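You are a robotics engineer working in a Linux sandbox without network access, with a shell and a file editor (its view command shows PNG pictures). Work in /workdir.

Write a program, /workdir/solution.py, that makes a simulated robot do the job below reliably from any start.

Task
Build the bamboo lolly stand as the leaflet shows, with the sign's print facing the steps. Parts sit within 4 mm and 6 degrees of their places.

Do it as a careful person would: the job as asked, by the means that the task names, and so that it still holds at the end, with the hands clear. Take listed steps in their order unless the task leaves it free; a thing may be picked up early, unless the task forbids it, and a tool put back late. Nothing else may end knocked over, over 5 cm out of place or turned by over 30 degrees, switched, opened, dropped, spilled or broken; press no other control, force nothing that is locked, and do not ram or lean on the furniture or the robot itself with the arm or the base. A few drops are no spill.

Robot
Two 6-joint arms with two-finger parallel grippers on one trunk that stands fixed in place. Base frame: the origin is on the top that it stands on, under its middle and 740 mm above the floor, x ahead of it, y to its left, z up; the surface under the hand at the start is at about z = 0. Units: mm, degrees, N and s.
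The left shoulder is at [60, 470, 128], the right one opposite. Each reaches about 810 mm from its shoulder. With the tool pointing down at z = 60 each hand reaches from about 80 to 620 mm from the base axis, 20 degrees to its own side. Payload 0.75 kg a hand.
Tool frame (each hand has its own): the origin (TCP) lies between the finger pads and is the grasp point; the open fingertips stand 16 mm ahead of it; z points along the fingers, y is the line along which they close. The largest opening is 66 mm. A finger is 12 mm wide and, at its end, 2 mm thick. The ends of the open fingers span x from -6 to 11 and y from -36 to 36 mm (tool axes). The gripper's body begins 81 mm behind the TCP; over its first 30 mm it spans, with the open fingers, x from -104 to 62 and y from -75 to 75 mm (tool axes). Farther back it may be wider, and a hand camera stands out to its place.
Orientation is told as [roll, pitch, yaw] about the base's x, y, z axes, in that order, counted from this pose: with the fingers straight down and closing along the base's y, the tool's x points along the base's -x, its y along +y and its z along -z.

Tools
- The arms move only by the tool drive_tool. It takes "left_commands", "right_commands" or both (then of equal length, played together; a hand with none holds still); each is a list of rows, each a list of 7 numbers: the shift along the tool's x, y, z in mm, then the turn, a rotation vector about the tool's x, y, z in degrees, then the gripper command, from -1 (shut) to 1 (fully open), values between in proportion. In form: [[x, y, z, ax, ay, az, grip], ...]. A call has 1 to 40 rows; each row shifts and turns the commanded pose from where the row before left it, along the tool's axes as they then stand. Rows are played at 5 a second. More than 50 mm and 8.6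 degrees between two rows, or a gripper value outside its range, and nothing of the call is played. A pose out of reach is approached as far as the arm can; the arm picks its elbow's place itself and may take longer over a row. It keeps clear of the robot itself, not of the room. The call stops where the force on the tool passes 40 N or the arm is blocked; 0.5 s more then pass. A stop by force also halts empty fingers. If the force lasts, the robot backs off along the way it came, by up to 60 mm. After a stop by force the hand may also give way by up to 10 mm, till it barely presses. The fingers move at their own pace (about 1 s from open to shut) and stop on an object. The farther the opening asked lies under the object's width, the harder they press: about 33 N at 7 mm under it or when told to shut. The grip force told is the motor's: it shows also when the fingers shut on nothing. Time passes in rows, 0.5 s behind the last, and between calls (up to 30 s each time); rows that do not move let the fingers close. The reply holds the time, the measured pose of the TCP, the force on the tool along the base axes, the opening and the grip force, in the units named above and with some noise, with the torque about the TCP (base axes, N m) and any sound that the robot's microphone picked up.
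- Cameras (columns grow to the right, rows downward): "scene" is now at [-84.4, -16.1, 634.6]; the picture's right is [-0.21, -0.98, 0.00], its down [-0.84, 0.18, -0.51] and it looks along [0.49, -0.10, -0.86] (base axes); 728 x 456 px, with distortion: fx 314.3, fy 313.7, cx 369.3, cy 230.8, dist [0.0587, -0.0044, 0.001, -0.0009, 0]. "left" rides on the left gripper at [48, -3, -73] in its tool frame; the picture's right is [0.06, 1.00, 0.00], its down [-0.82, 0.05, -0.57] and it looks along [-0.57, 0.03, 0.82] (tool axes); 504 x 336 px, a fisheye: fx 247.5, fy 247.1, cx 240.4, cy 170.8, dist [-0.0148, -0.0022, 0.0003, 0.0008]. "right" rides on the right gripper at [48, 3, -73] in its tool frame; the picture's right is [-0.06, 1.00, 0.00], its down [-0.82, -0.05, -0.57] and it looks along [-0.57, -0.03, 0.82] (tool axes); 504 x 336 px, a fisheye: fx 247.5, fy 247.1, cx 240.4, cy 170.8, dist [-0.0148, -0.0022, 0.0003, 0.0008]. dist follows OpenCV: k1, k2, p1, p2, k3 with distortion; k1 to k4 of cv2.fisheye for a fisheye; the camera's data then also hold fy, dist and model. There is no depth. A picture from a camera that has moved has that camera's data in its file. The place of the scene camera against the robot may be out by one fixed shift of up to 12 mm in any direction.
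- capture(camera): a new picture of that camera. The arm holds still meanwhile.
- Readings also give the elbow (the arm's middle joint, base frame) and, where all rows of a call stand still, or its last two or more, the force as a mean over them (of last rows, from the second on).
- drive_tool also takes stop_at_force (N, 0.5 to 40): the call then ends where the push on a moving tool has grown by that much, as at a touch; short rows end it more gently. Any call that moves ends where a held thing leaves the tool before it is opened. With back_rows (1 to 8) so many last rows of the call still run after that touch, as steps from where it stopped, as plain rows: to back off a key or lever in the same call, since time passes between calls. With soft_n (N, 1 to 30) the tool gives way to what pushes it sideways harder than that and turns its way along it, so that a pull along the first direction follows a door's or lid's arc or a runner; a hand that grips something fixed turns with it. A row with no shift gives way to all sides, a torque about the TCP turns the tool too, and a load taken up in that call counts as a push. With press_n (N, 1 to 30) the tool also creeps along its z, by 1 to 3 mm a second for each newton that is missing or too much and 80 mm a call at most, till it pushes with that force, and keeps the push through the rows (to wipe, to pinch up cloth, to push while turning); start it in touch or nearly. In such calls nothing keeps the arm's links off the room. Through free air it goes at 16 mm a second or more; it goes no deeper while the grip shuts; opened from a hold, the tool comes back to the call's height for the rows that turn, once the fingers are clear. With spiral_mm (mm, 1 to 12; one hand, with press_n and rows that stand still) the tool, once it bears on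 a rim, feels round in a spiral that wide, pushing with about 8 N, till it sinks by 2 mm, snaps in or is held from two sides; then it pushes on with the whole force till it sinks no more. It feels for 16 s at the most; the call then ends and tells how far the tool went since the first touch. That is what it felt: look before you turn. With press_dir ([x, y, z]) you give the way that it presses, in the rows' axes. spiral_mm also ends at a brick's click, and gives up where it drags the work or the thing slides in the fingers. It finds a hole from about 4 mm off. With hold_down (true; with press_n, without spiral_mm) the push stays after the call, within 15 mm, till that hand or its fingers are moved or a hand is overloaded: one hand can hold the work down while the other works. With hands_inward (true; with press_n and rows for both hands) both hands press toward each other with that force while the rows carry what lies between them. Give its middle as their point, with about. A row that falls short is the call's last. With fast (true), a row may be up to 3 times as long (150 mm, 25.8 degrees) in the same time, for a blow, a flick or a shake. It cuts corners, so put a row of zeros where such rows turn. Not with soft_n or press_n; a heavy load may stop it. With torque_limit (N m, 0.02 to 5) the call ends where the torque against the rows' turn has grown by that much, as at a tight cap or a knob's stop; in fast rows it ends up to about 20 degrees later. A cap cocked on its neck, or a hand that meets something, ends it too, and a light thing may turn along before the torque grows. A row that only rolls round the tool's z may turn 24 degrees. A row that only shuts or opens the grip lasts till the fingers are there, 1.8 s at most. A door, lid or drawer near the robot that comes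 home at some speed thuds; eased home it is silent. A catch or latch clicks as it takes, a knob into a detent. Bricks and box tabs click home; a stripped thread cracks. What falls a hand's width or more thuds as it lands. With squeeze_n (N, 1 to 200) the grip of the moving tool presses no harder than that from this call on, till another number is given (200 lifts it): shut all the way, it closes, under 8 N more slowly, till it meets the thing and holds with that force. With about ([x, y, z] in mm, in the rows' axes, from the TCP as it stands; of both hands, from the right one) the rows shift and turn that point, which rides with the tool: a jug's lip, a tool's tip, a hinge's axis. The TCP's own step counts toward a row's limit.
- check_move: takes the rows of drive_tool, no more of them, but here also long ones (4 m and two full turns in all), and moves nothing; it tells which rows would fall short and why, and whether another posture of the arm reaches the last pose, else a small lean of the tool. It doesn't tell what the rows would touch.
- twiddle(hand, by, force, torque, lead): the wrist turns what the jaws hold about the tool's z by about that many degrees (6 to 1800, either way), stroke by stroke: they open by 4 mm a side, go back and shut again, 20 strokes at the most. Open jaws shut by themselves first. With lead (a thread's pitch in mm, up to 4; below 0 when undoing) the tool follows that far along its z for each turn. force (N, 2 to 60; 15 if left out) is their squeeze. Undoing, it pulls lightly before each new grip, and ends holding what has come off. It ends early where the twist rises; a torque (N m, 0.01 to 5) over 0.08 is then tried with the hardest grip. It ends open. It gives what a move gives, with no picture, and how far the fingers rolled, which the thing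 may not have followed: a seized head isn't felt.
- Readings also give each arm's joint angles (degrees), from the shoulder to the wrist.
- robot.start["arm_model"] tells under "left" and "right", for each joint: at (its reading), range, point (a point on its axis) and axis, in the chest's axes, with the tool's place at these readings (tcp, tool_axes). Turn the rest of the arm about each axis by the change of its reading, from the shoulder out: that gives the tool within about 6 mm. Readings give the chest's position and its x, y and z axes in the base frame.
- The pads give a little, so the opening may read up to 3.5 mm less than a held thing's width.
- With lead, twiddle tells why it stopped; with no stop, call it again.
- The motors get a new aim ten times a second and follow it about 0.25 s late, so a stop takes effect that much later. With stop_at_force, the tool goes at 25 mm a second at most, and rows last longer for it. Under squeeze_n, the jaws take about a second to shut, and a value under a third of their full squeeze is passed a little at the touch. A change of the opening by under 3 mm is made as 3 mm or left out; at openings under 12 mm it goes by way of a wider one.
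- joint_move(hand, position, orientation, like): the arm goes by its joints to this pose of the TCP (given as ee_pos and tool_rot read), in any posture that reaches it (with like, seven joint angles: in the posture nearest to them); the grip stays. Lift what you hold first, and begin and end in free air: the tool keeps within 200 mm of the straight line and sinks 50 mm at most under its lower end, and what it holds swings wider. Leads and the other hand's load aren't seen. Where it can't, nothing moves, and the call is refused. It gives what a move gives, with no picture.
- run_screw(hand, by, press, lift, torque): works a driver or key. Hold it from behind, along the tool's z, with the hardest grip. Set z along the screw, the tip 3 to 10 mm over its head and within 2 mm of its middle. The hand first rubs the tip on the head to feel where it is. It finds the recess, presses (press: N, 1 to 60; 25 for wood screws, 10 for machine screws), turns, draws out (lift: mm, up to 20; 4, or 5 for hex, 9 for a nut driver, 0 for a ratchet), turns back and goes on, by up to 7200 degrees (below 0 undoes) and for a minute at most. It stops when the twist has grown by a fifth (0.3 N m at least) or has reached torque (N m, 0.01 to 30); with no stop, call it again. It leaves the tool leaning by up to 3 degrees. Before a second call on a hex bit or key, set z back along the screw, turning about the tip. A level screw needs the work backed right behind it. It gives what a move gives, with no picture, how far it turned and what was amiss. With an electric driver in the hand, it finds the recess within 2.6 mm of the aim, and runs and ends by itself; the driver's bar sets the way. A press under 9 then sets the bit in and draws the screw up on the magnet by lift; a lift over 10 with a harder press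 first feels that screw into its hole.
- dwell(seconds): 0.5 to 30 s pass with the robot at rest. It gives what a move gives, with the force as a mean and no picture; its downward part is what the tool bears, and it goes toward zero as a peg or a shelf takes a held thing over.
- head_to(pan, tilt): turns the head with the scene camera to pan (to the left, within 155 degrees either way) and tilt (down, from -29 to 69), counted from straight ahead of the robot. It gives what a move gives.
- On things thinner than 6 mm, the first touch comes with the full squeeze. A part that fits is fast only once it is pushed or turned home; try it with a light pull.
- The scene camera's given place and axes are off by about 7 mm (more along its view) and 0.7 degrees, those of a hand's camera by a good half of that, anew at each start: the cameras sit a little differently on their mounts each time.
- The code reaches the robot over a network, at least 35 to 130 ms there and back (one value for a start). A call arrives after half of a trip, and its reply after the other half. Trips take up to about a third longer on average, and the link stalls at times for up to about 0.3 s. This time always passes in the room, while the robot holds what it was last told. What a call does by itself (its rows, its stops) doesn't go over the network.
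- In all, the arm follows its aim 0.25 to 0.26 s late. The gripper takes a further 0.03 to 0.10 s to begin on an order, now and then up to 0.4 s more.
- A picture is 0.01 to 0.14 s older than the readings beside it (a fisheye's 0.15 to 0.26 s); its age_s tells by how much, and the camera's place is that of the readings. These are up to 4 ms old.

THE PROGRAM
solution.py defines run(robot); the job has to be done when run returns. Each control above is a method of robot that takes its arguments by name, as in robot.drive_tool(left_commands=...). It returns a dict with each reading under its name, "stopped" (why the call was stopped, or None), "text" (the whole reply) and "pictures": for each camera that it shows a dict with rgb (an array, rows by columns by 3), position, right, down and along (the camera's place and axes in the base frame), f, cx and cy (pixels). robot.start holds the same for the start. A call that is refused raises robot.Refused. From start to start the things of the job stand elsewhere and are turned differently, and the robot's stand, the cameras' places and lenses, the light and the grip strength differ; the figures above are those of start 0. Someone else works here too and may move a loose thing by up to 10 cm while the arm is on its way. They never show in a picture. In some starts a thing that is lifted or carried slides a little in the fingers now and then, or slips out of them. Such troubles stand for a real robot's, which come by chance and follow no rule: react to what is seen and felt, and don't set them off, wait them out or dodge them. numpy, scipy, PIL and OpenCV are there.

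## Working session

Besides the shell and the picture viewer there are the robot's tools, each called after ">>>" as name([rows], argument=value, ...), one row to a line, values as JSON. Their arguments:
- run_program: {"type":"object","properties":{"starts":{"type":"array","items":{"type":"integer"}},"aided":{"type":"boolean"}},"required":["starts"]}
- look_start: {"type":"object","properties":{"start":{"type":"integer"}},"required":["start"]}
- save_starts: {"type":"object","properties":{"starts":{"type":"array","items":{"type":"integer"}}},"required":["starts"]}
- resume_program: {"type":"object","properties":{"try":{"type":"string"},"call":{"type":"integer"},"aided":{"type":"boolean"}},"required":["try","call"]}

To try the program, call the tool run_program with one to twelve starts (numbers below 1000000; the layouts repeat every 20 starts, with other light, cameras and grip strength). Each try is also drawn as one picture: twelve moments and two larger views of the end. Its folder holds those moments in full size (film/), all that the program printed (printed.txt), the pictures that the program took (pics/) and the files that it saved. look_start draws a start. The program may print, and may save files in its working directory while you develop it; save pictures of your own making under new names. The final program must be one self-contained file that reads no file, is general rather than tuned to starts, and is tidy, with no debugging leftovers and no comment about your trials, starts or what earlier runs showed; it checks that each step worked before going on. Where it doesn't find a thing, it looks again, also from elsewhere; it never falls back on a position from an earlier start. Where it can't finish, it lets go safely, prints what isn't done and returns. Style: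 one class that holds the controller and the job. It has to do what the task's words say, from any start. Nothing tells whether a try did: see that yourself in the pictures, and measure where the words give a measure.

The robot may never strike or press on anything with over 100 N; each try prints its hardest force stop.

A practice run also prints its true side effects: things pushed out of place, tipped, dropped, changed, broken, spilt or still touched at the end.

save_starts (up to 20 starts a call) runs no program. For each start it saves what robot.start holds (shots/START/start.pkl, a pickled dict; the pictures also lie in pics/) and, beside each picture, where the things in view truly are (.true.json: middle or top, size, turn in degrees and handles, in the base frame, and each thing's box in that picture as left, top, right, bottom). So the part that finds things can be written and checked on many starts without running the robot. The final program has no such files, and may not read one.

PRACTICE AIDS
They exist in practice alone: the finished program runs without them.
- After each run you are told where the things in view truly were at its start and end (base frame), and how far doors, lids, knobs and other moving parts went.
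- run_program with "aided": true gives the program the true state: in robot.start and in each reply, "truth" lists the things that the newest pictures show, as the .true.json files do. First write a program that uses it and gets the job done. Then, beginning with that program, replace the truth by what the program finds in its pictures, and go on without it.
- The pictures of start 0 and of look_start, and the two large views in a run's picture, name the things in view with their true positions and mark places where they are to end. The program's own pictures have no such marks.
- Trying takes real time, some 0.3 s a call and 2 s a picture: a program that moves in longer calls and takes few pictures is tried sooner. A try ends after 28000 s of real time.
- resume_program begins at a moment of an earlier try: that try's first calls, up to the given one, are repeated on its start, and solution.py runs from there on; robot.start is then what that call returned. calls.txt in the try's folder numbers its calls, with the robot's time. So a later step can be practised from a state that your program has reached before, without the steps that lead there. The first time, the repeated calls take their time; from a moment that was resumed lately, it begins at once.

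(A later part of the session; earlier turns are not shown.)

>>> run_program(starts=[0], aided=true)

```text
start 0: the program ran to its end; ended at 51 s after 49 calls; force stops 0; side effects: none; picture: runs/003_start0/film.png
truly, at the start (base frame, mm): lolly stand base middle [321.0, -57.0, 12.0], turned 93.0 degrees; stepped side middle [307.0, 331.0, 57.0], turned -90.0 degrees; bamboo pole middle [414.0, 330.0, 80.0], turned -90.0 degrees; stepped side middle [306.0, 231.0, 57.0], turned -90.0 degrees; bamboo pole middle [413.0, 230.0, 80.0], turned -90.0 degrees; slotted rail middle [273.0, -396.0, 23.0], turned -79.0 degrees; slotted rail middle [334.0, -384.0, 23.0], turned -79.0 degrees; slotted rail middle [394.0, -372.0, 23.0], turned -79.0 degrees; price sign middle [452.0, -360.0, 48.0], turned -79.0 degrees; pole board middle [341.0, 280.0, 8.0], turned -90.0 degrees; lolly stand leaflet middle [616.0, -10.0, 133.0], turned -90.0 degrees; rail board middle [359.0, -379.0, 12.0], turned -79.0 degrees
truly, at the end (base frame, mm): lolly stand base middle [321.0, -57.0, 12.0], turned 93.0 degrees; stepped side middle [307.0, 331.0, 57.0], turned -90.0 degrees; bamboo pole middle [414.0, 330.0, 80.0], turned -90.0 degrees; stepped side middle [306.0, 231.0, 57.0], turned -90.0 degrees; bamboo pole middle [413.0, 230.0, 80.0], turned -90.0 degrees; slotted rail middle [273.0, -396.0, 23.0], turned -79.0 degrees; slotted rail middle [334.0, -384.0, 23.0], turned -79.0 degrees; slotted rail middle [394.0, -372.0, 23.0], turned -79.0 degrees; price sign middle [452.0, -360.0, 48.0], turned -79.0 degrees; pole board middle [341.0, 280.0, 8.0], turned -90.0 degrees; rail board middle [359.0, -379.0, 12.0], turned -79.0 degrees
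6.5, 5.1, 0.9] None [] clock 17.0 0.64
cap 7 right 0.6 None
right cmd [321. -57. 250.] [0, 0, 0] got [321.1, -213.7, 251.0] [0.3, -0.7, 0.2] [-4.9, -6.0, -5.0] None [] clock 19.0 0.9
cap 8 right 0.77 None
right cmd [291. -57. 130.] [0, 20, 0] got [289.2, -209.7, 136.3] [0.6, 19.0, 0.2] [0.2, 0.9, 3.5] None [] clock 20.7 0.76
cap 9 right 1.01 None
right cmd [ 291. -137.   80.] [0, 20, 0] got [289.7, -287.8, 75.1] [-0.2, 20.9, -0.2] [7.4, 5.1, -1.0] None [] clock 22.3 0.69
cap 10 right 0.74 None
right cmd [291.  23.  80.] [0, 20, 0] got [291.7, -134.5, 82.4] [0.4, 19.7, 0.1] [-6.6, -7.3, -1.4] None [] clock 24.2 0.86
cap 11 right 0.9 None
right cmd [321. -57. 200.] [0, 0, 0] got [321.0, -206.3, 192.3] [-0.4, 0.7, 0.1] [5.5, 6.3, 0.6] None [] clock 25.9 0.76
right cmd [ 359. -379.  200.] [0, 0, 0] got [355.6, -527.8, 197.4] [0.7, 0.1, 0.3] [-7.0, 2.4, -2.2] None [] clock 28.7 1.26
cap 12 right 0.79 None
right cmd [ 299. -379.  130.] [0, 20, 10] got [300.7, -531.8, 131.4] [0.7, 18.6, 9.8] [0.0, 0.9, 3.3] None [] clock 30.3 0.67
cap 13 right 0.92 None
right cmd [ 259. -449.   70.] [0, 20, 10] got [260.5, -599.8, 70.5] [0.9, 19.1, 10.3] [1.8, 0.3, 4.1] None [] clock 31.8 0.67
cap 14 right 0.93 None
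right cmd [ 309. -379.  110.] [0, -20, 10] got [307.1, -532.8, 104.8] [1.5, -19.3, 9.2] [6.3, -3.3, 0.3] None [] clock 33.7 0.88
cap 15 right 0.78 None
right cmd [ 359. -379.  200.] [0, 0, 0] got [354.7, -532.1, 197.0] [0.9, -0.4, -0.2] [-6.1, 0.5, -3.5] None [] clock 35.2 0.67
right cmd [ 359. -279.  140.] [0, 0, -80] got [359.0, -432.4, 143.6] [0.9, 0.8, -80.2] [-0.3, -0.8, 3.8] None [] clock 38.2 1.35
cap 16 right 0.91 None
right cmd [ 359. -379.  250.] [0, 0, 0] got [356.4, -531.7, 245.7] [1.1, 0.4, 0.0] [-4.3, 1.7, -4.6] None [] clock 41.4 1.51
left cmd [341. 280. 250.] [0, 0, 0] got [336.0, 285.5, 251.6] [-0.3, 0.3, 0.1] [-5.9, 4.1, -5.1] None [] clock 42.8 0.67
cap 17 left 0.75 None
left cmd [281. 280. 190.] [0, 20, 0] got [282.7, 280.1, 197.4] [-0.9, 18.4, -0.4] [0.3, -0.4, 3.1] None [] clock 44.1 0.6
cap 18 left 0.85 None
left cmd [311. 430. 220.] [0, 0, -90] got [312.5, 430.2, 217.3] [-0.9, -0.5, -90.0] [7.0, -1.3, 4.2] None [] clock 47.7 1.59
cap 19 left 0.93 None
left cmd [311. 440. 120.] [0, -25, -90] got [311.8, 439.3, 124.4] [1.0, -25.2, -90.7] [-0.3, -1.2, 4.2] None [] clock 49.2 0.7
cap 20 left 0.84 None
left cmd [311. 430. 250.] [0, 0, -90] got [309.2, 431.4, 245.6] [-0.8, -1.1, -89.9] [-2.2, 1.4, -5.3] None [] clock 50.9 0.74
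cap 21 scene 0.82 None
```

```bash
cd /workdir; ls runs/003_start0 runs/003_start0/pics | head -80; head -c 9000 runs/003_start0/printed.txt | cut -c1-600; head -20 runs/003_start0/calls.txt | cut -c1-300
```

```text
runs/003_start0:
calls.txt
film
film.png
log.pkl
pics
printed.txt
solution.py

runs/003_start0/pics:
000_left.json
000_left.png
000_right.json
000_right.png
000_scene.json
000_scene.png
005_scene.json
005_scene.png
007_scene.json
007_scene.png
009_right.json
009_right.png
011_right.json
011_right.png
013_right.json
013_right.png
016_right.json
016_right.png
018_right.json
018_right.png
020_right.json
020_right.png
023_right.json
023_right.png
025_right.json
025_right.png
027_right.json
027_right.png
030_right.json
030_right.png
033_right.json
033_right.png
036_right.json
036_right.png
038_right.json
038_right.png
040_right.json
040_right.png
044_right.json
044_right.png
047_left.json
047_left.png
050_left.json
050_left.png
052_left.json
052_left.png
055_left.json
055_left.png
057_scene.json
057_scene.png
['Refused', 'start']
[{'name': 'lolly stand base', 'centre': [321.0, -57.0, 12.0], 'size': [260.0, 170.0, 24.0], 'yaw': 93.0, 'tilt': 0, 'foot_top_z': [0.0, 24.0]}, {'name': 'stepped side', 'centre': [307.0, 331.0, 57.0], 'size': [12.0, 113.0, 103.0], 'yaw': -90.0, 'tilt': 0, 'foot_top_z': [5.0, 108.0]}, {'name': 'bamboo pole', 'centre': [414.0, 330.0, 80.0], 'size': [18.0, 17.0, 150.0], 'yaw': -90.0, 'tilt': 0, 'foot_top_z': [5.0, 155.0]}, {'name': 'stepped side', 'centre': [306.0, 231.0, 57.0], 'size': [12.0, 113.0, 103.0], 'yaw': -90.0, 'tilt': 0, 'foot_top_z': [5.0, 108.0]}, {'name': 'bamboo pole', 'centre': [
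left cmd [300. 350. 300.] [0, 0, 0] got [303.2, 347.0, 297.6] [-0.2, 0.4, 0.1] [6.9, -4.0, 5.2] None [] clock 2.6 1.16
clock: 2.6
left_ee_pos: [303.2, 347.0, 297.6]
left_tool_rot: [-0.2, 0.4, 0.1]
left_force: [6.9, -4.0, 5.2]
left_wrist_torque: [-0.05, -0.22, 0.02]
left_gripper_width: 65.9
left_gripper_force: 0.0
left_joint angles: [26.5, -14.9, 0.0, 92.6, 0.4, 102.6, 26.7]
left_elbow: [42.1, 479.1, 433.1]
right_ee_pos: [298.1, -191.2, 302.8]
right_tool_rot: [-0.4, 0.4, 0.1]
right_force: [0.2, 0.2, 0.9]
right_wrist_torque: [-0.12, 0.04, 0.0]
right_gripper_width: 65.9
right_gripper_force: 0.0
right_joint angles: [49.5, 3.8, 0.0, 70.9, 0.1, 105.9, 49.3]
right_elbow: [111.0, -410.0, 422.9]
left joints allow a turn about the tool's z of: [200.0, -140.0]
chest position: [-0.0, 0.1, 128.0]
chest axes: [[1.0, 0.0, 0.0], [0.0, 1.0, 0.0], [0.0, 0.0, 1.0]]
head pan, tilt: [-12.0, 59.6]
right cmd [ 300. -350.  300.] [0, 0, 0] got [300.9, -348.0, 299.1] [-0.2, 0.7, 0.0] [6.6, 2.9, 5.4] None [] clock 4.4 0.8
clock: 5.8
left_ee_pos: [302.6, 349.0, 297.4]
left_tool_rot: [-0.2, 0.6, 0.2]
left_force: [5.4, -3.0, 2.7]
left_wrist_torque: [-0.05, -0.17, 0.06]
left_gripper_width: 65.9
left_gripper_force: 0.1
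left_joint angles: [26.2, -15.0, 0.0, 92.7, 0.4, 102.8, 26.4]
left_elbow: [42.1, 479.1, 433.1]
right_ee_pos: [300.7, -349.1, 299.1]
right_tool_rot: [-0.2, 0.8, 0.0]
right_force: [6.3, 4.2, 4.5]
right_wrist_torque: [-0.18, 0.12, -0.02]
right_gripper_width: 65.9
right_gripper_force: 0.1
right_joint angles: [26.5, -15.1, 0.0, 92.5, 0.2, 103.4, 26.6]
right_elbow: [41.9, -479.1, 433.2]
chest position: [-0.0, 0.1, 128.0]
chest axes: [[1.0, 0.0, 0.0], [0.0, 1.0, 0.0], [0.0, 0.0, 1.0]]
head pan, tilt: [0.0, 35.0] []
cap 0 scene 0.83 None
taken ['stopped', 'text', 'taken', 'truth', 'pictures']
cap 1 scene 0.61 None
right cmd [ 486. -120.  270.] [0, -35, 0] got [480.8, -124.0, 271.6] [-0.2, -34.5, -0.1] [-7.7, -8.8, -4.3] None [] clock 10.1 1.17
cap 2 right 0.61 None
right cmd [486. -10. 270.] [0, -35, 0] got [485.5, -51.3, 269.5] [-0.3, -34.8, 0.0] [-4.6, -6.9, -1.8] None [] clock 11.4 0.61
cap 3 right 0.56 None
right cmd [486. 100. 270.] [0, -35, 0] got [485.0, -50.6, 272.6] [0.3, -35.1, -0.3] [-2.6, -4.6, -1.7] None [] clock 12.4 0.42
cap 4 right 0.51 None
right cmd [450. 100. 180.] [0, -35, 0] got [450.3, -50.5, 161.0] [-2.2, -33.8, 0.9] [9.5, 13.1, 1.6] None [] clock 14.0 0.76
cap 5 right 0.53 None
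right cmd [450. -10. 180.] [0, -35, 0] got [448.6, -160.7, 168.0] [-1.4, -34.0, 0.7] [6.6, 8.9, 0.9] None [] clock 15.5 0.66
cap 6 right 0.56 None
right cmd [ 450. -120.  180.] [0, -35, 0] got [449.6, -269.8, 171.3] [-0.8, -33.9, 0.4] [6.5, 5.1, 0.9] None [] clock 17.0 0.64
cap 7 right 0.6 None
right cmd [321. -57. 250.] [0, 0, 0] got [321.1, -213.7, 251.0] [0.3, -0.7, 0.2] [-4.9, -6.0, -5.0] None [] clock 19.0 0.9
cap 8 right 0.77 None
right cmd [291. -57. 130.] [0, 20, 0] got [289.2, -209.7, 136.3] [0.6, 19.0, 0.2] [0.2, 0.9, 3.5] None [] clock 20.7 0.76
cap 9 right 1.01 None
right cmd [ 291. -137.   80.] [0, 20, 0] got [289.7, -287.8, 75.1] [-0.2, 20.9, -0.2] [7.4, 5.1, -1.0] None [] clock 22.3 0.69
cap 10 right 0.74 None
right cmd [291.  23.  80.] [0, 20, 0] got [291.7, -134.5, 82.4] [0.4, 19.7, 0.1] [-6.6, -7.3, -1.4] None [] clock 24.2 0.86
cap 11 right 0.9 None
right cmd [321. -57. 200.] [0, 0, 0] got [321.0, -206.3, 192.3] [-0.4, 0.7, 0.1] [5.5, 6.3, 0.6] None [] clock 25.9 0.76
right cmd [ 359. -379.  200.] [0, 0, 0] got [355.6, -527.8, 197.4] [0.7, 0.1, 0.3] [-7.0, 2.4, -2.2] None [] clock 28.7 1.26
cap 12 right 0.79 None
right cmd [ 299. -379.  130.] [0, 20, 10] got [300.7, -531.8, 131.4] [0.7, 18.6, 9.8] [0.0, 0.9, 3.3] None [] clock 30.3 0.67
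cap 13 right 0.92 None
right cmd [ 259. -449.   70.] [0, 20, 10] got [260.5, -599.8, 70.5] [0.9, 19.1, 10.3] [1.8, 0.3, 4.1] None [] clock 31.8 0.67
cap 14 right 0.93 None
right cmd [ 309. -379.  110.] [0, -20, 10] got [307.1, -532.8, 104.8] [1.5, -19.3, 9.2] [6.3, -3.3, 0.3] None [] clock 33.7 0.88
cap 15 right 0.78 None
right cmd [ 359. -379.  200.] [0, 0, 0] got [354.7, -532.1, 197.0] [0.9, -0.4, -0.2] [-6.1, 0.5, -3.5] None [] clock 35.2 0.67
right cmd [ 359. -279.  140.] [0, 0, -80] got [359.0, -432.4, 143.6] [0.9, 0.8, -80.2] [-0.3, -0.8, 3.8] None [] clock 38.2 1.35
cap 16 right 0.91 None
right cmd [ 359. -379.  250.] [0, 0, 0] got [356.4, -531.7, 245.7] [1.1, 0.4, 0.0] [-4.3, 1.7, -4.6] None [] clock 41.4 1.51
left cmd [341. 280. 250.] [0, 0, 0] got [336.0, 285.5, 251.6] [-0.3, 0.3, 0.1] [-5.9, 4.1, -5.1] None [] clock 42.8 0.67
cap 17 left 0.75 None
left cmd [281. 280. 190.] [0, 20, 0] got [282.7, 280.1, 197.4] [-0.9, 18.4, -0.4] [0.3, -0.4, 3.1] None [] clock 44.1 0.6
cap 18 left 0.85 None
left cmd [311. 430. 220.] [0, 0, -90] got [312.5, 430.2, 217.3] [-0.9, -0.5, -90.0] [7.0, -1.3, 4.2] None [] clock 47.7 1.59
cap 19 left 0.93 None
left cmd [311. 440. 120.] [0, -25, -90] got [311.8, 439.3, 124.4] [1.0, -25.2, -90.7] [-0.3, -1.2, 4.2] None [] clock 49.2 0.7
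cap 20 left 0.84 None
left cmd [311. 430. 250.] [0, 0, -90] got [309.2, 431.4, 245.6] [-0.8, -1.1, -89.9] [-2.2, 1.4, -5.3] None [] clock 50.9 0.74
cap 21 scene 0.82 None
1 2.6 s drive_tool
2 4.4 s drive_tool
3 5.8 s head_to
4 5.9 s capture
5 7.3 s head_to
6 7.4 s capture
7 10.1 s drive_tool
8 10.2 s capture
9 11.4 s drive_tool
10 11.6 s capture
11 12.4 s drive_tool
12 12.5 s capture
13 14.0 s drive_tool
14 14.1 s capture
15 15.5 s drive_tool
16 15.6 s capture
17 17.0 s drive_tool
18 17.1 s capture
19 19.0 s drive_tool
20 19.1 s capture
```

View /workdir/runs/003_start0/film.png

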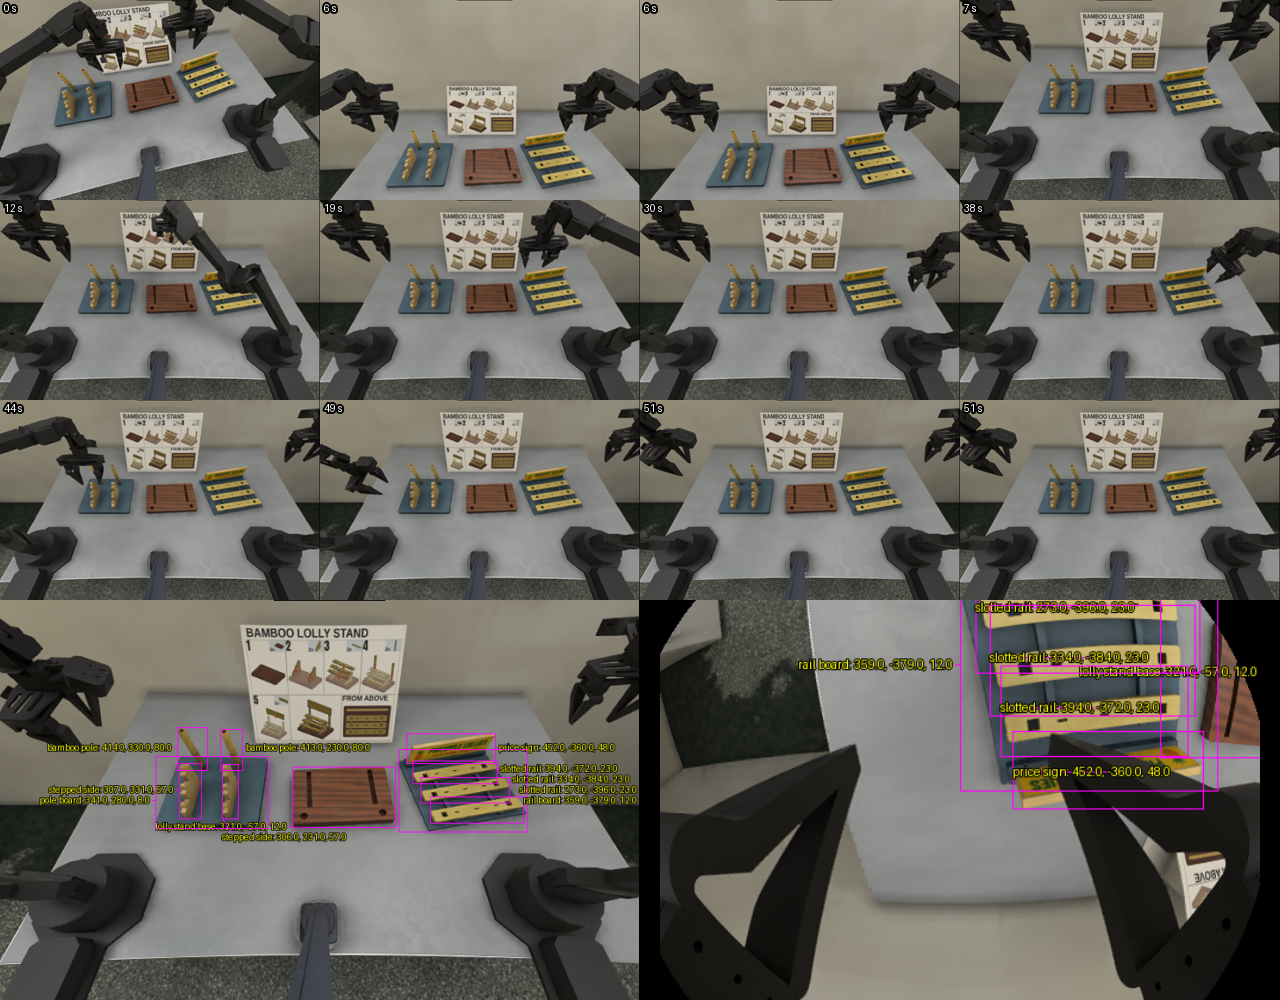

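```bash
cd /workdir; cat > dev/mont.py <<'E'
import sys, cv2, numpy as np
# usage: mont.py out scale cols rot files...
out,sc,cols,rot=sys.argv[1],float(sys.argv[2]),int(sys.argv[3]),int(sys.argv[4])
ims=[]
for f in sys.argv[5:]:
    im=cv2.imread(f)
    if rot and 'scene' not in f: im=im[::-1,::-1]
    im=cv2.resize(im,None,fx=sc,fy=sc,interpolation=cv2.INTER_CUBIC)
    cv2.putText(im,f.split('/')[-1][:-4],(5,18),0,0.55,(0,0,255),2)
    ims.append(im)
H=max(i.shape[0] for i in ims);W=max(i.shape[1] for i in ims)
ims=[np.pad(i,((0,H-i.shape[0]),(0,W-i.shape[1]),(0,0))) for i in ims]
while len(ims)%cols: ims.append(np.zeros_like(ims[0]))
cv2.imwrite(out,np.vstack([np.hstack(ims[k:k+cols]) for k in range(0,len(ims),cols)]))
E
P=runs/003_start0/pics; python3 dev/mont.py dev/m1.png 1.6 2 1 $P/009_right.png $P/011_right.png $P/016_right.png $P/018_right.png; python3 dev/mont.py dev/m2.png 1.6 2 1 $P/047_left.png $P/050_left.png $P/052_left.png $P/055_left.png
```

```text
(no output)
```

View /workdir/dev/m1.png

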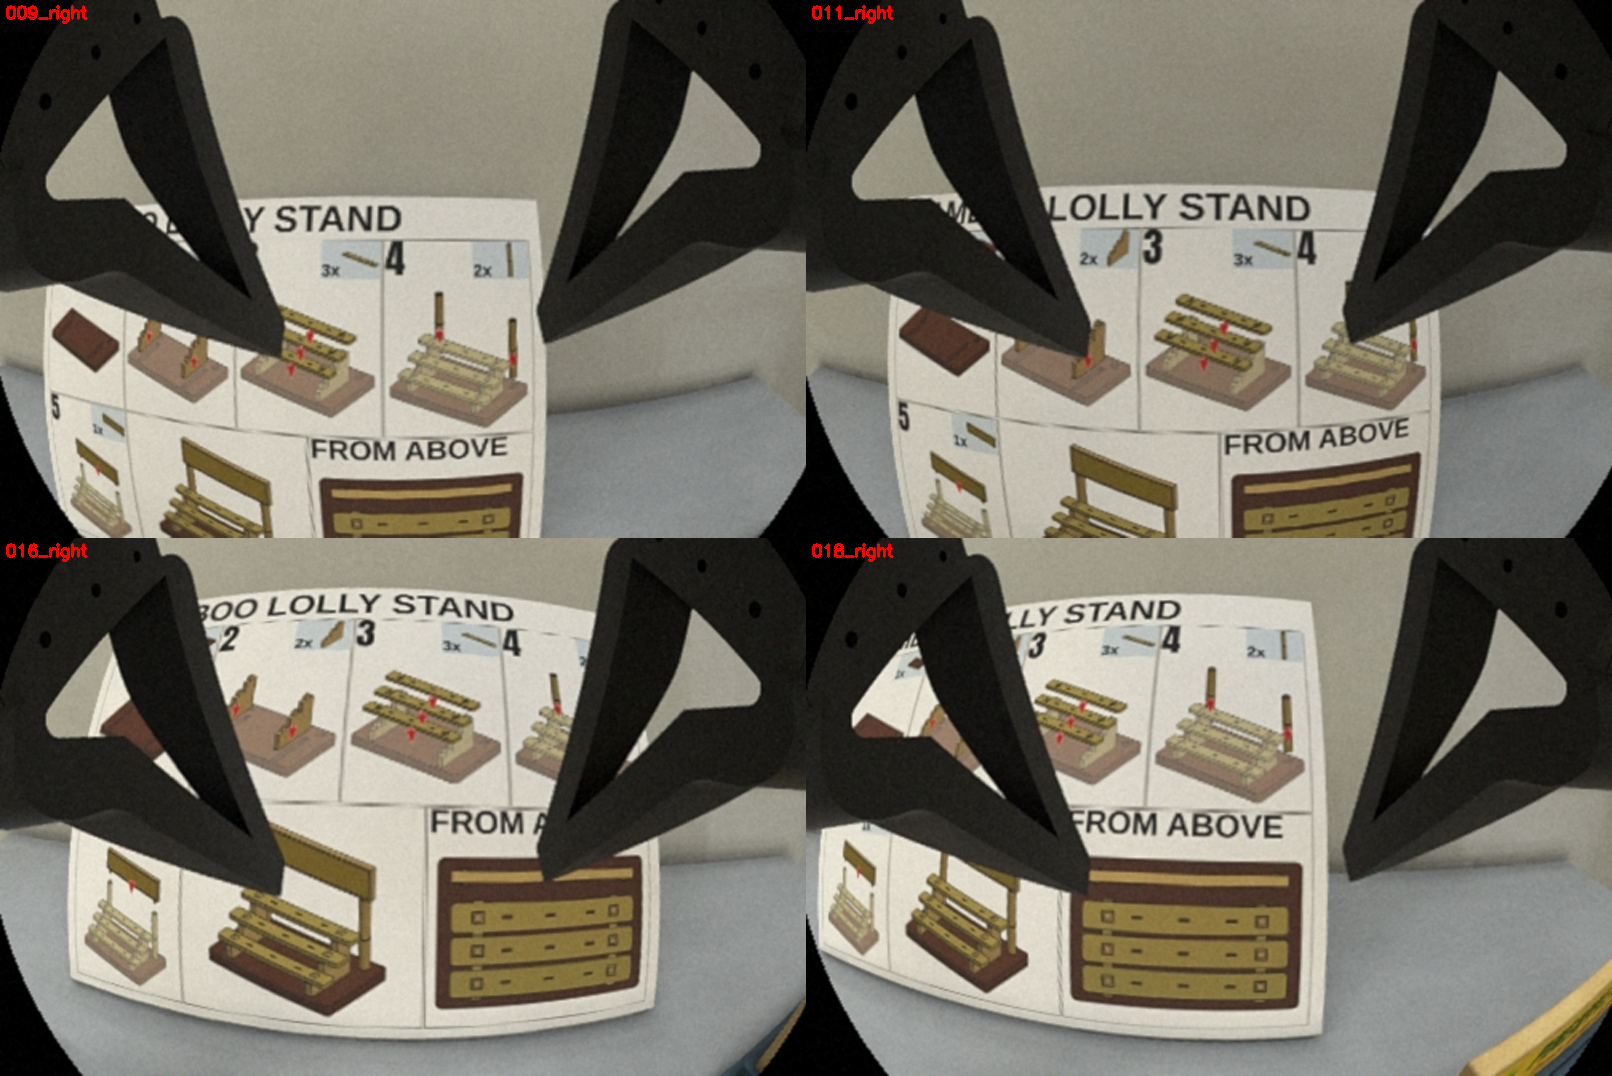

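View /workdir/dev/m2.png

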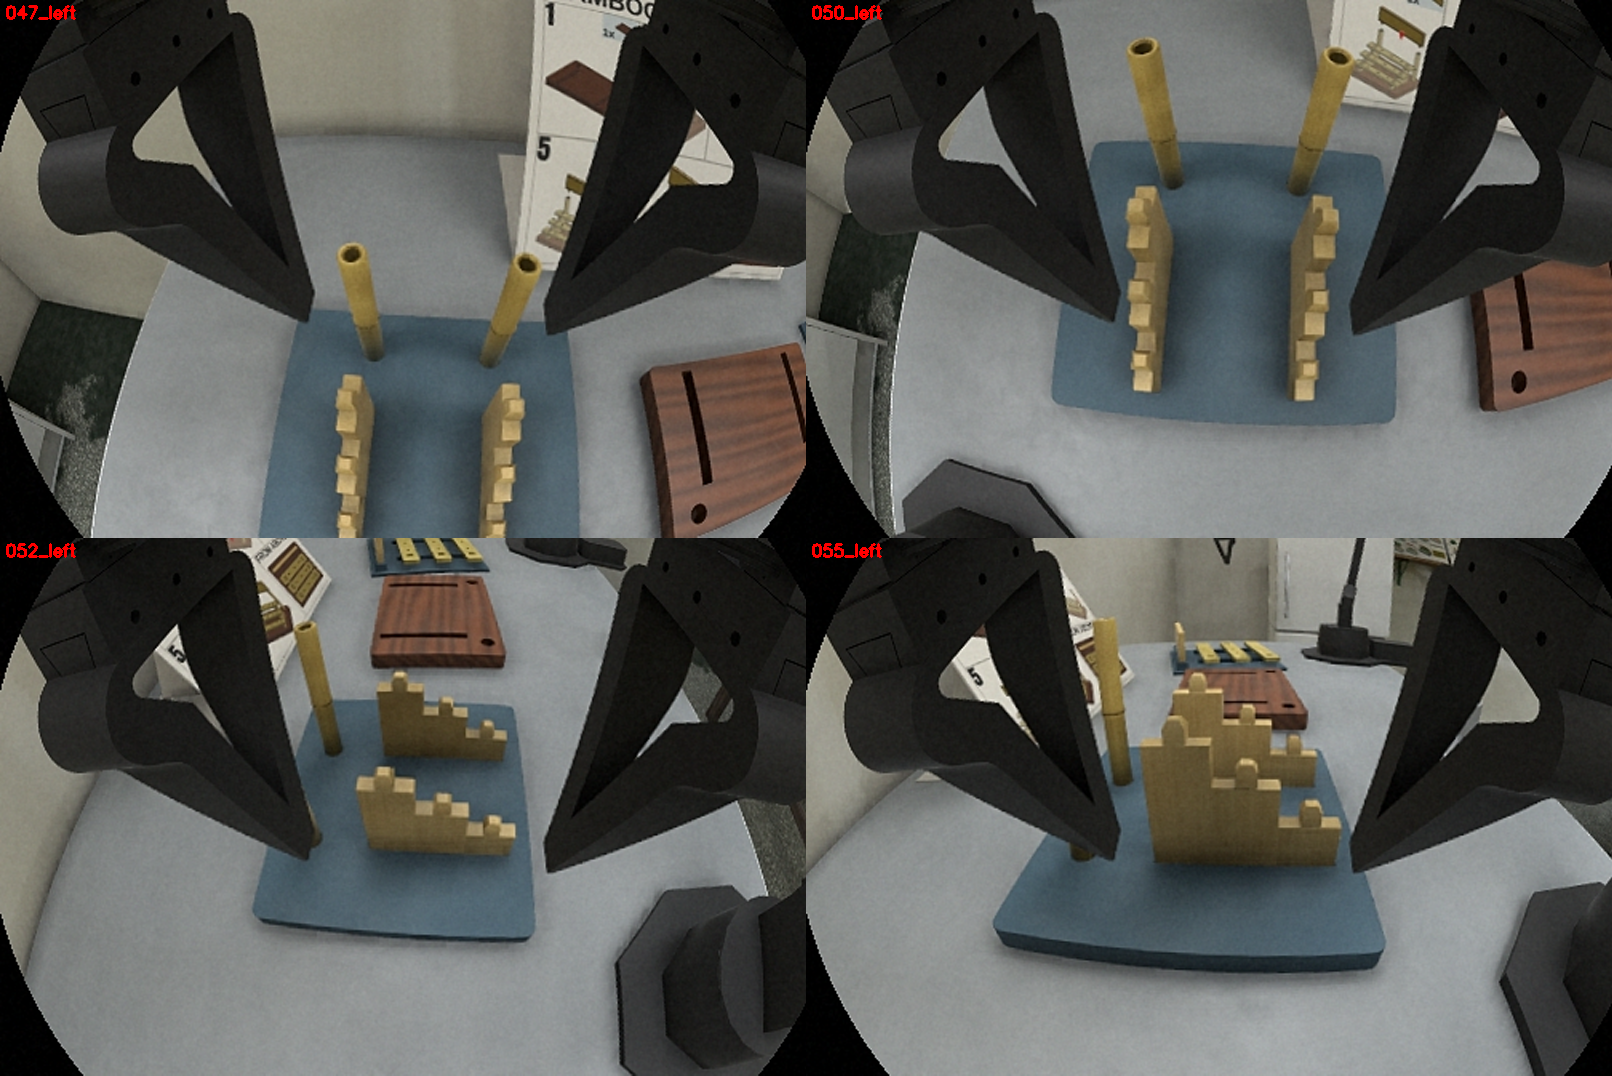

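```bash
cd /workdir; P=runs/003_start0/pics; python3 dev/mont.py dev/m1.png 1.4 2 1 $P/023_right.png $P/025_right.png $P/027_right.png $P/030_right.png $P/040_right.png $P/044_right.png
```

```text
(no output)
```

View /workdir/dev/m1.png

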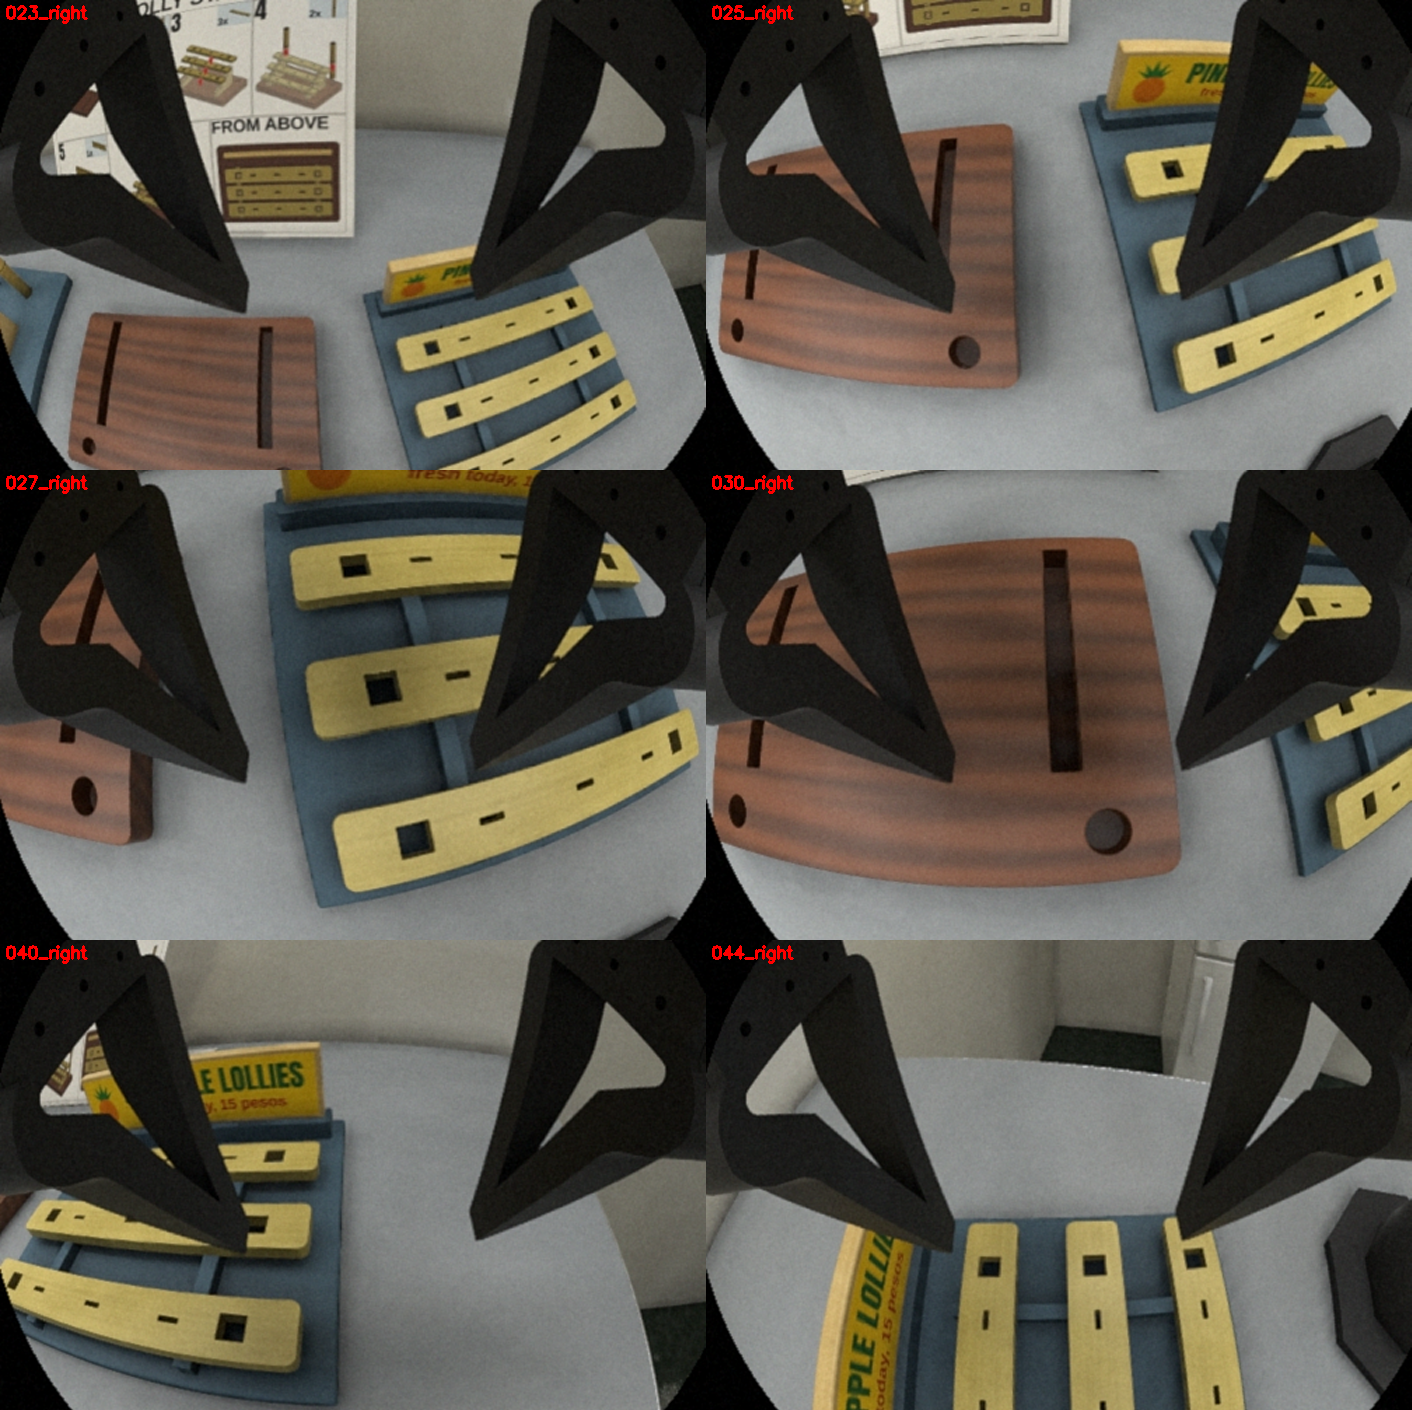

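```bash
cd /workdir
cat > dev/exp_base.py <<'E'
import numpy as np, pickle, time
from scipy.spatial.transform import Rotation as Rot
R0=np.diag([-1.,1,-1])
def rpy(r): return Rot.from_euler('xyz',r,degrees=True).as_matrix()@R0
def T_(p,R):
    T=np.eye(4);T[:3,:3]=R;T[:3,3]=p;return T
class C:
    def __init__(s,robot):
        s.r=robot; s.last=robot.start; s.log=[('start',{},robot.start)]
        s.cmd={h:s.meas(h) for h in('left','right')}
        s.g={'left':1,'right':1}
        s.T={}
        for t in robot.start.get('truth',[]): s.T.setdefault(t['name'],[]).append(t)
    def meas(s,h): return (np.array(s.last[h+'_ee_pos'],float),rpy(s.last[h+'_tool_rot']))
    def call(s,name,**kw):
        o=getattr(s.r,name)(**kw); s.log.append((name,dict(kw,cmd={h:T_(*s.cmd[h]) for h in s.cmd}),o))
        if 'left_ee_pos' in o: s.last=o
        return o
    def go(s,h,p,r,step=30,hold=0,quiet=False,**kw):
        p0,Ra=s.cmd[h]; p=np.array(p,float); Rb=rpy(r) if np.size(r)==3 else r
        rv=Rot.from_matrix(Ra.T@Rb).as_rotvec(degrees=True)
        n=int(max(1,np.ceil(np.linalg.norm(p-p0)/step),np.ceil(np.linalg.norm(rv)/7)))
        rows=[];R=Ra
        for i in range(n):
            rows.append(list(R.T@(p-p0)/n)+list(rv/n)+[s.g[h]])
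            R=R@Rot.from_rotvec(rv/n,degrees=True).as_matrix()
        rows+=[[0]*6+[s.g[h]]]*hold
        s.cmd[h]=(p,Rb)
        o=s.call('drive_tool',**{h+'_commands':rows},**kw)
        if not quiet: print(h,'cmd',p.round(1),np.round(r,1) if np.size(r)==3 else '','got',o[h+'_ee_pos'],o[h+'_tool_rot'],o[h+'_force'],o['stopped'],'w',o[h+'_gripper_width'],'t',o['clock'])
        if np.linalg.norm(s.meas(h)[0]-p)>25 or o['stopped']:
            print('RESET',[l for l in o['text'].split('\n') if not l.startswith(('left_','right_','chest','head'))]); s.cmd[h]=s.meas(h)
        return o
    def cap(s,c):
        return s.call('capture',camera=c)
    def save(s): pickle.dump(s.log,open('log.pkl','wb'))
def frame(t):
    return T_([t['centre'][0],t['centre'][1],0],Rot.from_euler('z',t['yaw'],degrees=True).as_matrix())
E
cat > dev/e2.py <<'E'
def run(robot):
    c=C(robot)
    try: body(c)
    finally: c.save()
def look(c,h,target,dist,az,el):
    # camera looks at the target from dist, heading az, el degrees off the vertical
    R=rpy([0,35-el,az])
    al=R@np.array([-0.57,0,0.82])
    p=np.array(target)-al*dist-R@np.array([48,0,-73])
    c.go(h,p,[0,35-el,az],hold=3); c.cap(h)
def body(c):
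    c.go('left',[300,350,300],[0,0,0]); c.go('right',[300,-350,300],[0,0,0])
    c.call('head_to',pan=0,tilt=58); c.cap('scene')
    c.g['left']=c.g['right']=1
    B=np.array(c.T['lolly stand base'][0]['centre']);B[2]=24
    c.go('right',[300,-100,250],[0,0,0])
    for d,az,el,dx,dy in [(260,0,10,20,0),(200,0,5,30,0),(200,40,15,20,0),(200,90,10,0,20),(230,90,30,0,20),(220,60,45,0,0),(220,20,45,0,0),(150,90,5,0,-50),(140,0,5,0,-70),(220,130,20,0,0),(220,-30,20,0,0)]:
        look(c,'right',B+[dx,dy,0],d,az,el)
    c.go('right',[300,-300,250],[0,0,0])
    B=np.array(c.T['rail board'][0]['centre']);B[2]=27
    for d,az,el,dx,dy in [(280,10,10,20,0),(200,10,5,0,0),(130,10,5,-50,0),(200,10,45,20,0),(200,-30,45,20,0),(220,-80,30,0,0),(220,-80,10,0,0),(220,50,20,0,0),(220,100,10,0,0),(220,100,30,0,0)]:
        look(c,'right',B+[dx,dy,0],d,az,el)
    # pick the sign and show it to the left camera
    t=c.T['price sign'][0]; S=np.array(t['centre']); yaw=t['yaw']+180
    c.go('right',[S[0],S[1],160],[0,0,yaw],hold=5); c.cap('right')
    c.g['right']=0.3
    c.go('right',[S[0],S[1],110],[0,0,yaw],hold=5); c.cap('right')
    c.go('right',[S[0],S[1],70],[0,0,yaw],hold=5); c.cap('right')
    c.g['right']=-1
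    c.go('right',[S[0],S[1],70],[0,0,yaw],hold=8); c.cap('right')
    c.go('right',[S[0],S[1],200],[0,0,yaw],hold=5,step=15); c.cap('right')
    c.go('right',[330,-60,200],[0,0,0],hold=5); c.cap('right'); c.cap('scene')
    B=np.array(c.T['pole board'][0]['centre']);B[2]=60
    for d,az,el,dx,dy in [(300,0,10,20,0),(240,0,30,0,0),(240,-40,30,0,0),(240,-90,30,0,0),(220,-90,60,0,50),(170,-90,70,-30,50),(200,-60,65,-30,50),(250,-90,10,0,0),(260,-130,30,0,0),(250,-40,30,0,0),(250,40,30,0,0)]:
        look(c,'left',B+[dx,dy,0],d,az,el)
    c.go('left',[330,250,260],[0,0,-90])
    c.go('left',[330,120,260],[0,0,-90])
    for d,az,el,dx in [(230,-90,70,0),(150,-90,80,0),(130,-90,90,-90),(130,-90,90,70)]:
        look(c,'left',[330+dx,-60,160],d,az,el)
    c.go('left',[330,120,260],[0,0,-90])
    # creep and dead band
    p=np.array([300,150,260.])
    for dp in ([0,0,0],[2,0,0],[4,0,0],[6,0,0],[4,0,0],[2,0,0],[0,0,0],[0,3,0],[0,6,0],[0,0,0],[0,0,3],[0,0,6],[0,0,0]):
        c.go('left',p+dp,[0,0,-60])
        for k in range(3):
            o=c.call('dwell',seconds=1.0*2**k); print('   ',o['clock'],o['left_ee_pos'],o['left_tool_rot'],o['left_force'])
    for g in (1,0.5,0,-0.5,-1):
        c.g['left']=g; c.go('left',p,[0,0,-60],hold=5); c.cap('left')
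E
cat dev/exp_base.py dev/e2.py > solution.py
```

```text
(no output)
```

>>> run_program(starts=[0], aided=true)

```text
start 0: the program ran to its end; ended at 274 s after 156 calls; force stops 0; side effects: show sign is still touched; picture: runs/004_start0/film.png
truly, at the start (base frame, mm): lolly stand base middle [321.0, -57.0, 12.0], turned 93.0 degrees; stepped side middle [307.0, 331.0, 57.0], turned -90.0 degrees; bamboo pole middle [414.0, 330.0, 80.0], turned -90.0 degrees; stepped side middle [306.0, 231.0, 57.0], turned -90.0 degrees; bamboo pole middle [413.0, 230.0, 80.0], turned -90.0 degrees; slotted rail middle [273.0, -396.0, 23.0], turned -79.0 degrees; slotted rail middle [334.0, -384.0, 23.0], turned -79.0 degrees; slotted rail middle [394.0, -372.0, 23.0], turned -79.0 degrees; price sign middle [452.0, -360.0, 48.0], turned -79.0 degrees; pole board middle [341.0, 280.0, 8.0], turned -90.0 degrees; lolly stand leaflet middle [616.0, -10.0, 133.0], turned -90.0 degrees; rail board middle [359.0, -379.0, 12.0], turned -79.0 degrees
truly, at the end (base frame, mm): lolly stand base middle [321.0, -57.0, 12.0], turned 93.0 degrees; stepped side middle [307.0, 331.0, 57.0], turned -90.0 degrees; bamboo pole middle [414.0, 330.0, 80.0], turned -90.0 degrees; stepped side middle [306.0, 231.0, 57.0], turned -90.0 degrees; bamboo pole middle [413.0, 230.0, 80.0], turned -90.0 degrees; slotted rail middle [270.0, -398.0, 23.0], turned -78.0 degrees; slotted rail middle [331.0, -385.0, 23.0], turned -78.0 degrees; slotted rail middle [392.0, -373.0, 23.0], turned -78.0 degrees; price sign middle [336.0, -61.0, 168.0], turned -179.0 degrees; pole board middle [341.0, 280.0, 8.0], turned -90.0 degrees; lolly stand leaflet middle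 [616.0, -10.0, 133.0], turned -90.0 degrees; rail board middle [356.0, -380.0, 12.0], turned -78.0 degrees
.6, -60.1] [6.0, -8.3, 4.8] None w 65.9 t 206.4
    208.0 [300.8, 150.7, 254.9] [-0.1, 0.6, -60.1] [4.6, -8.2, 5.1]
    210.8 [300.7, 151.0, 254.9] [-0.1, 0.6, -60.1] [4.4, -6.9, 3.4]
    215.4 [300.6, 151.6, 255.3] [-0.1, 0.6, -60.1] [3.9, -5.8, 1.8]
left cmd [300. 156. 260.] [  0   0 -60] got [301.0, 152.4, 254.5] [-0.1, 0.7, -60.0] [5.9, -9.8, 5.0] None w 65.9 t 216.2
    217.8 [300.9, 152.7, 254.4] [-0.1, 0.7, -60.0] [5.2, -8.8, 4.7]
    220.5 [300.6, 153.1, 254.7] [-0.1, 0.7, -60.0] [5.0, -7.4, 3.9]
    225.1 [300.7, 153.9, 254.6] [-0.1, 0.7, -59.9] [4.7, -5.5, 2.0]
left cmd [300. 150. 260.] [  0   0 -60] got [300.6, 151.7, 258.6] [0.0, 0.1, -60.1] [-3.9, 5.2, -5.7] None w 65.9 t 225.9
    227.5 [300.6, 151.4, 259.3] [0.0, 0.0, -60.1] [-3.0, 4.7, -5.0]
    230.1 [300.6, 151.3, 259.8] [0.0, -0.1, -60.1] [-2.4, 3.4, -3.5]
    234.7 [300.3, 150.8, 260.4] [0.0, -0.2, -60.1] [-0.7, 1.3, -1.2]
left cmd [300. 150. 263.] [  0   0 -60] got [299.4, 151.4, 261.0] [0.0, 0.1, -60.0] [-3.8, 4.6, -5.8] None w 65.9 t 235.5
    237.1 [299.4, 151.2, 261.5] [0.0, 0.1, -60.0] [-3.7, 4.4, -5.0]
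    239.7 [299.6, 151.2, 262.3] [0.0, 0.0, -60.1] [-1.6, 3.1, -4.2]
    244.3 [299.7, 151.0, 262.9] [0.0, -0.1, -60.1] [-1.3, 2.9, -2.1]
left cmd [300. 150. 266.] [  0   0 -60] got [299.1, 151.5, 264.8] [0.0, 0.0, -60.1] [-3.7, 5.4, -6.2] None w 65.9 t 245.2
    246.8 [299.2, 151.3, 265.5] [0.0, -0.1, -60.1] [-3.8, 5.3, -5.9]
    249.4 [299.5, 151.4, 266.2] [0.0, -0.1, -60.1] [-2.7, 4.3, -4.6]
    254.0 [299.5, 150.8, 266.8] [0.1, -0.2, -60.1] [-1.4, 3.1, -4.0]
left cmd [300. 150. 260.] [  0   0 -60] got [300.4, 150.0, 263.8] [0.1, -0.4, -60.1] [3.1, -4.5, 5.0] None w 65.9 t 254.8
    256.4 [300.4, 150.2, 263.1] [0.1, -0.4, -60.0] [2.2, -3.3, 4.2]
    259.0 [300.3, 150.3, 262.6] [0.1, -0.3, -60.0] [2.2, -3.1, 3.5]
    263.7 [300.3, 150.2, 262.1] [0.1, -0.3, -60.0] [1.1, -1.4, 2.8]
left cmd [300. 150. 260.] [  0   0 -60] got [300.2, 150.3, 261.9] [0.1, -0.3, -60.0] [0.7, -2.2, 2.8] None w 65.9 t 265.5
left cmd [300. 150. 260.] [  0   0 -60] got [300.0, 150.2, 261.7] [0.0, -0.2, -60.0] [1.9, -2.1, 1.8] None w 49.9 t 267.6
left cmd [300. 150. 260.] [  0   0 -60] got [300.2, 150.4, 261.6] [-0.1, -0.2, -60.0] [-1.1, -0.4, -0.4] None w 33.0 t 269.8
left cmd [300. 150. 260.] [  0   0 -60] got [300.6, 150.1, 261.4] [0.0, -0.4, -60.0] [3.5, -3.7, 4.2] None w 16.0 t 271.9
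left cmd [300. 150. 260.] [  0   0 -60] got [299.8, 151.2, 261.4] [0.0, 0.0, -60.0] [-4.7, 5.0, -3.8] None w 0.0 t 274.2
```

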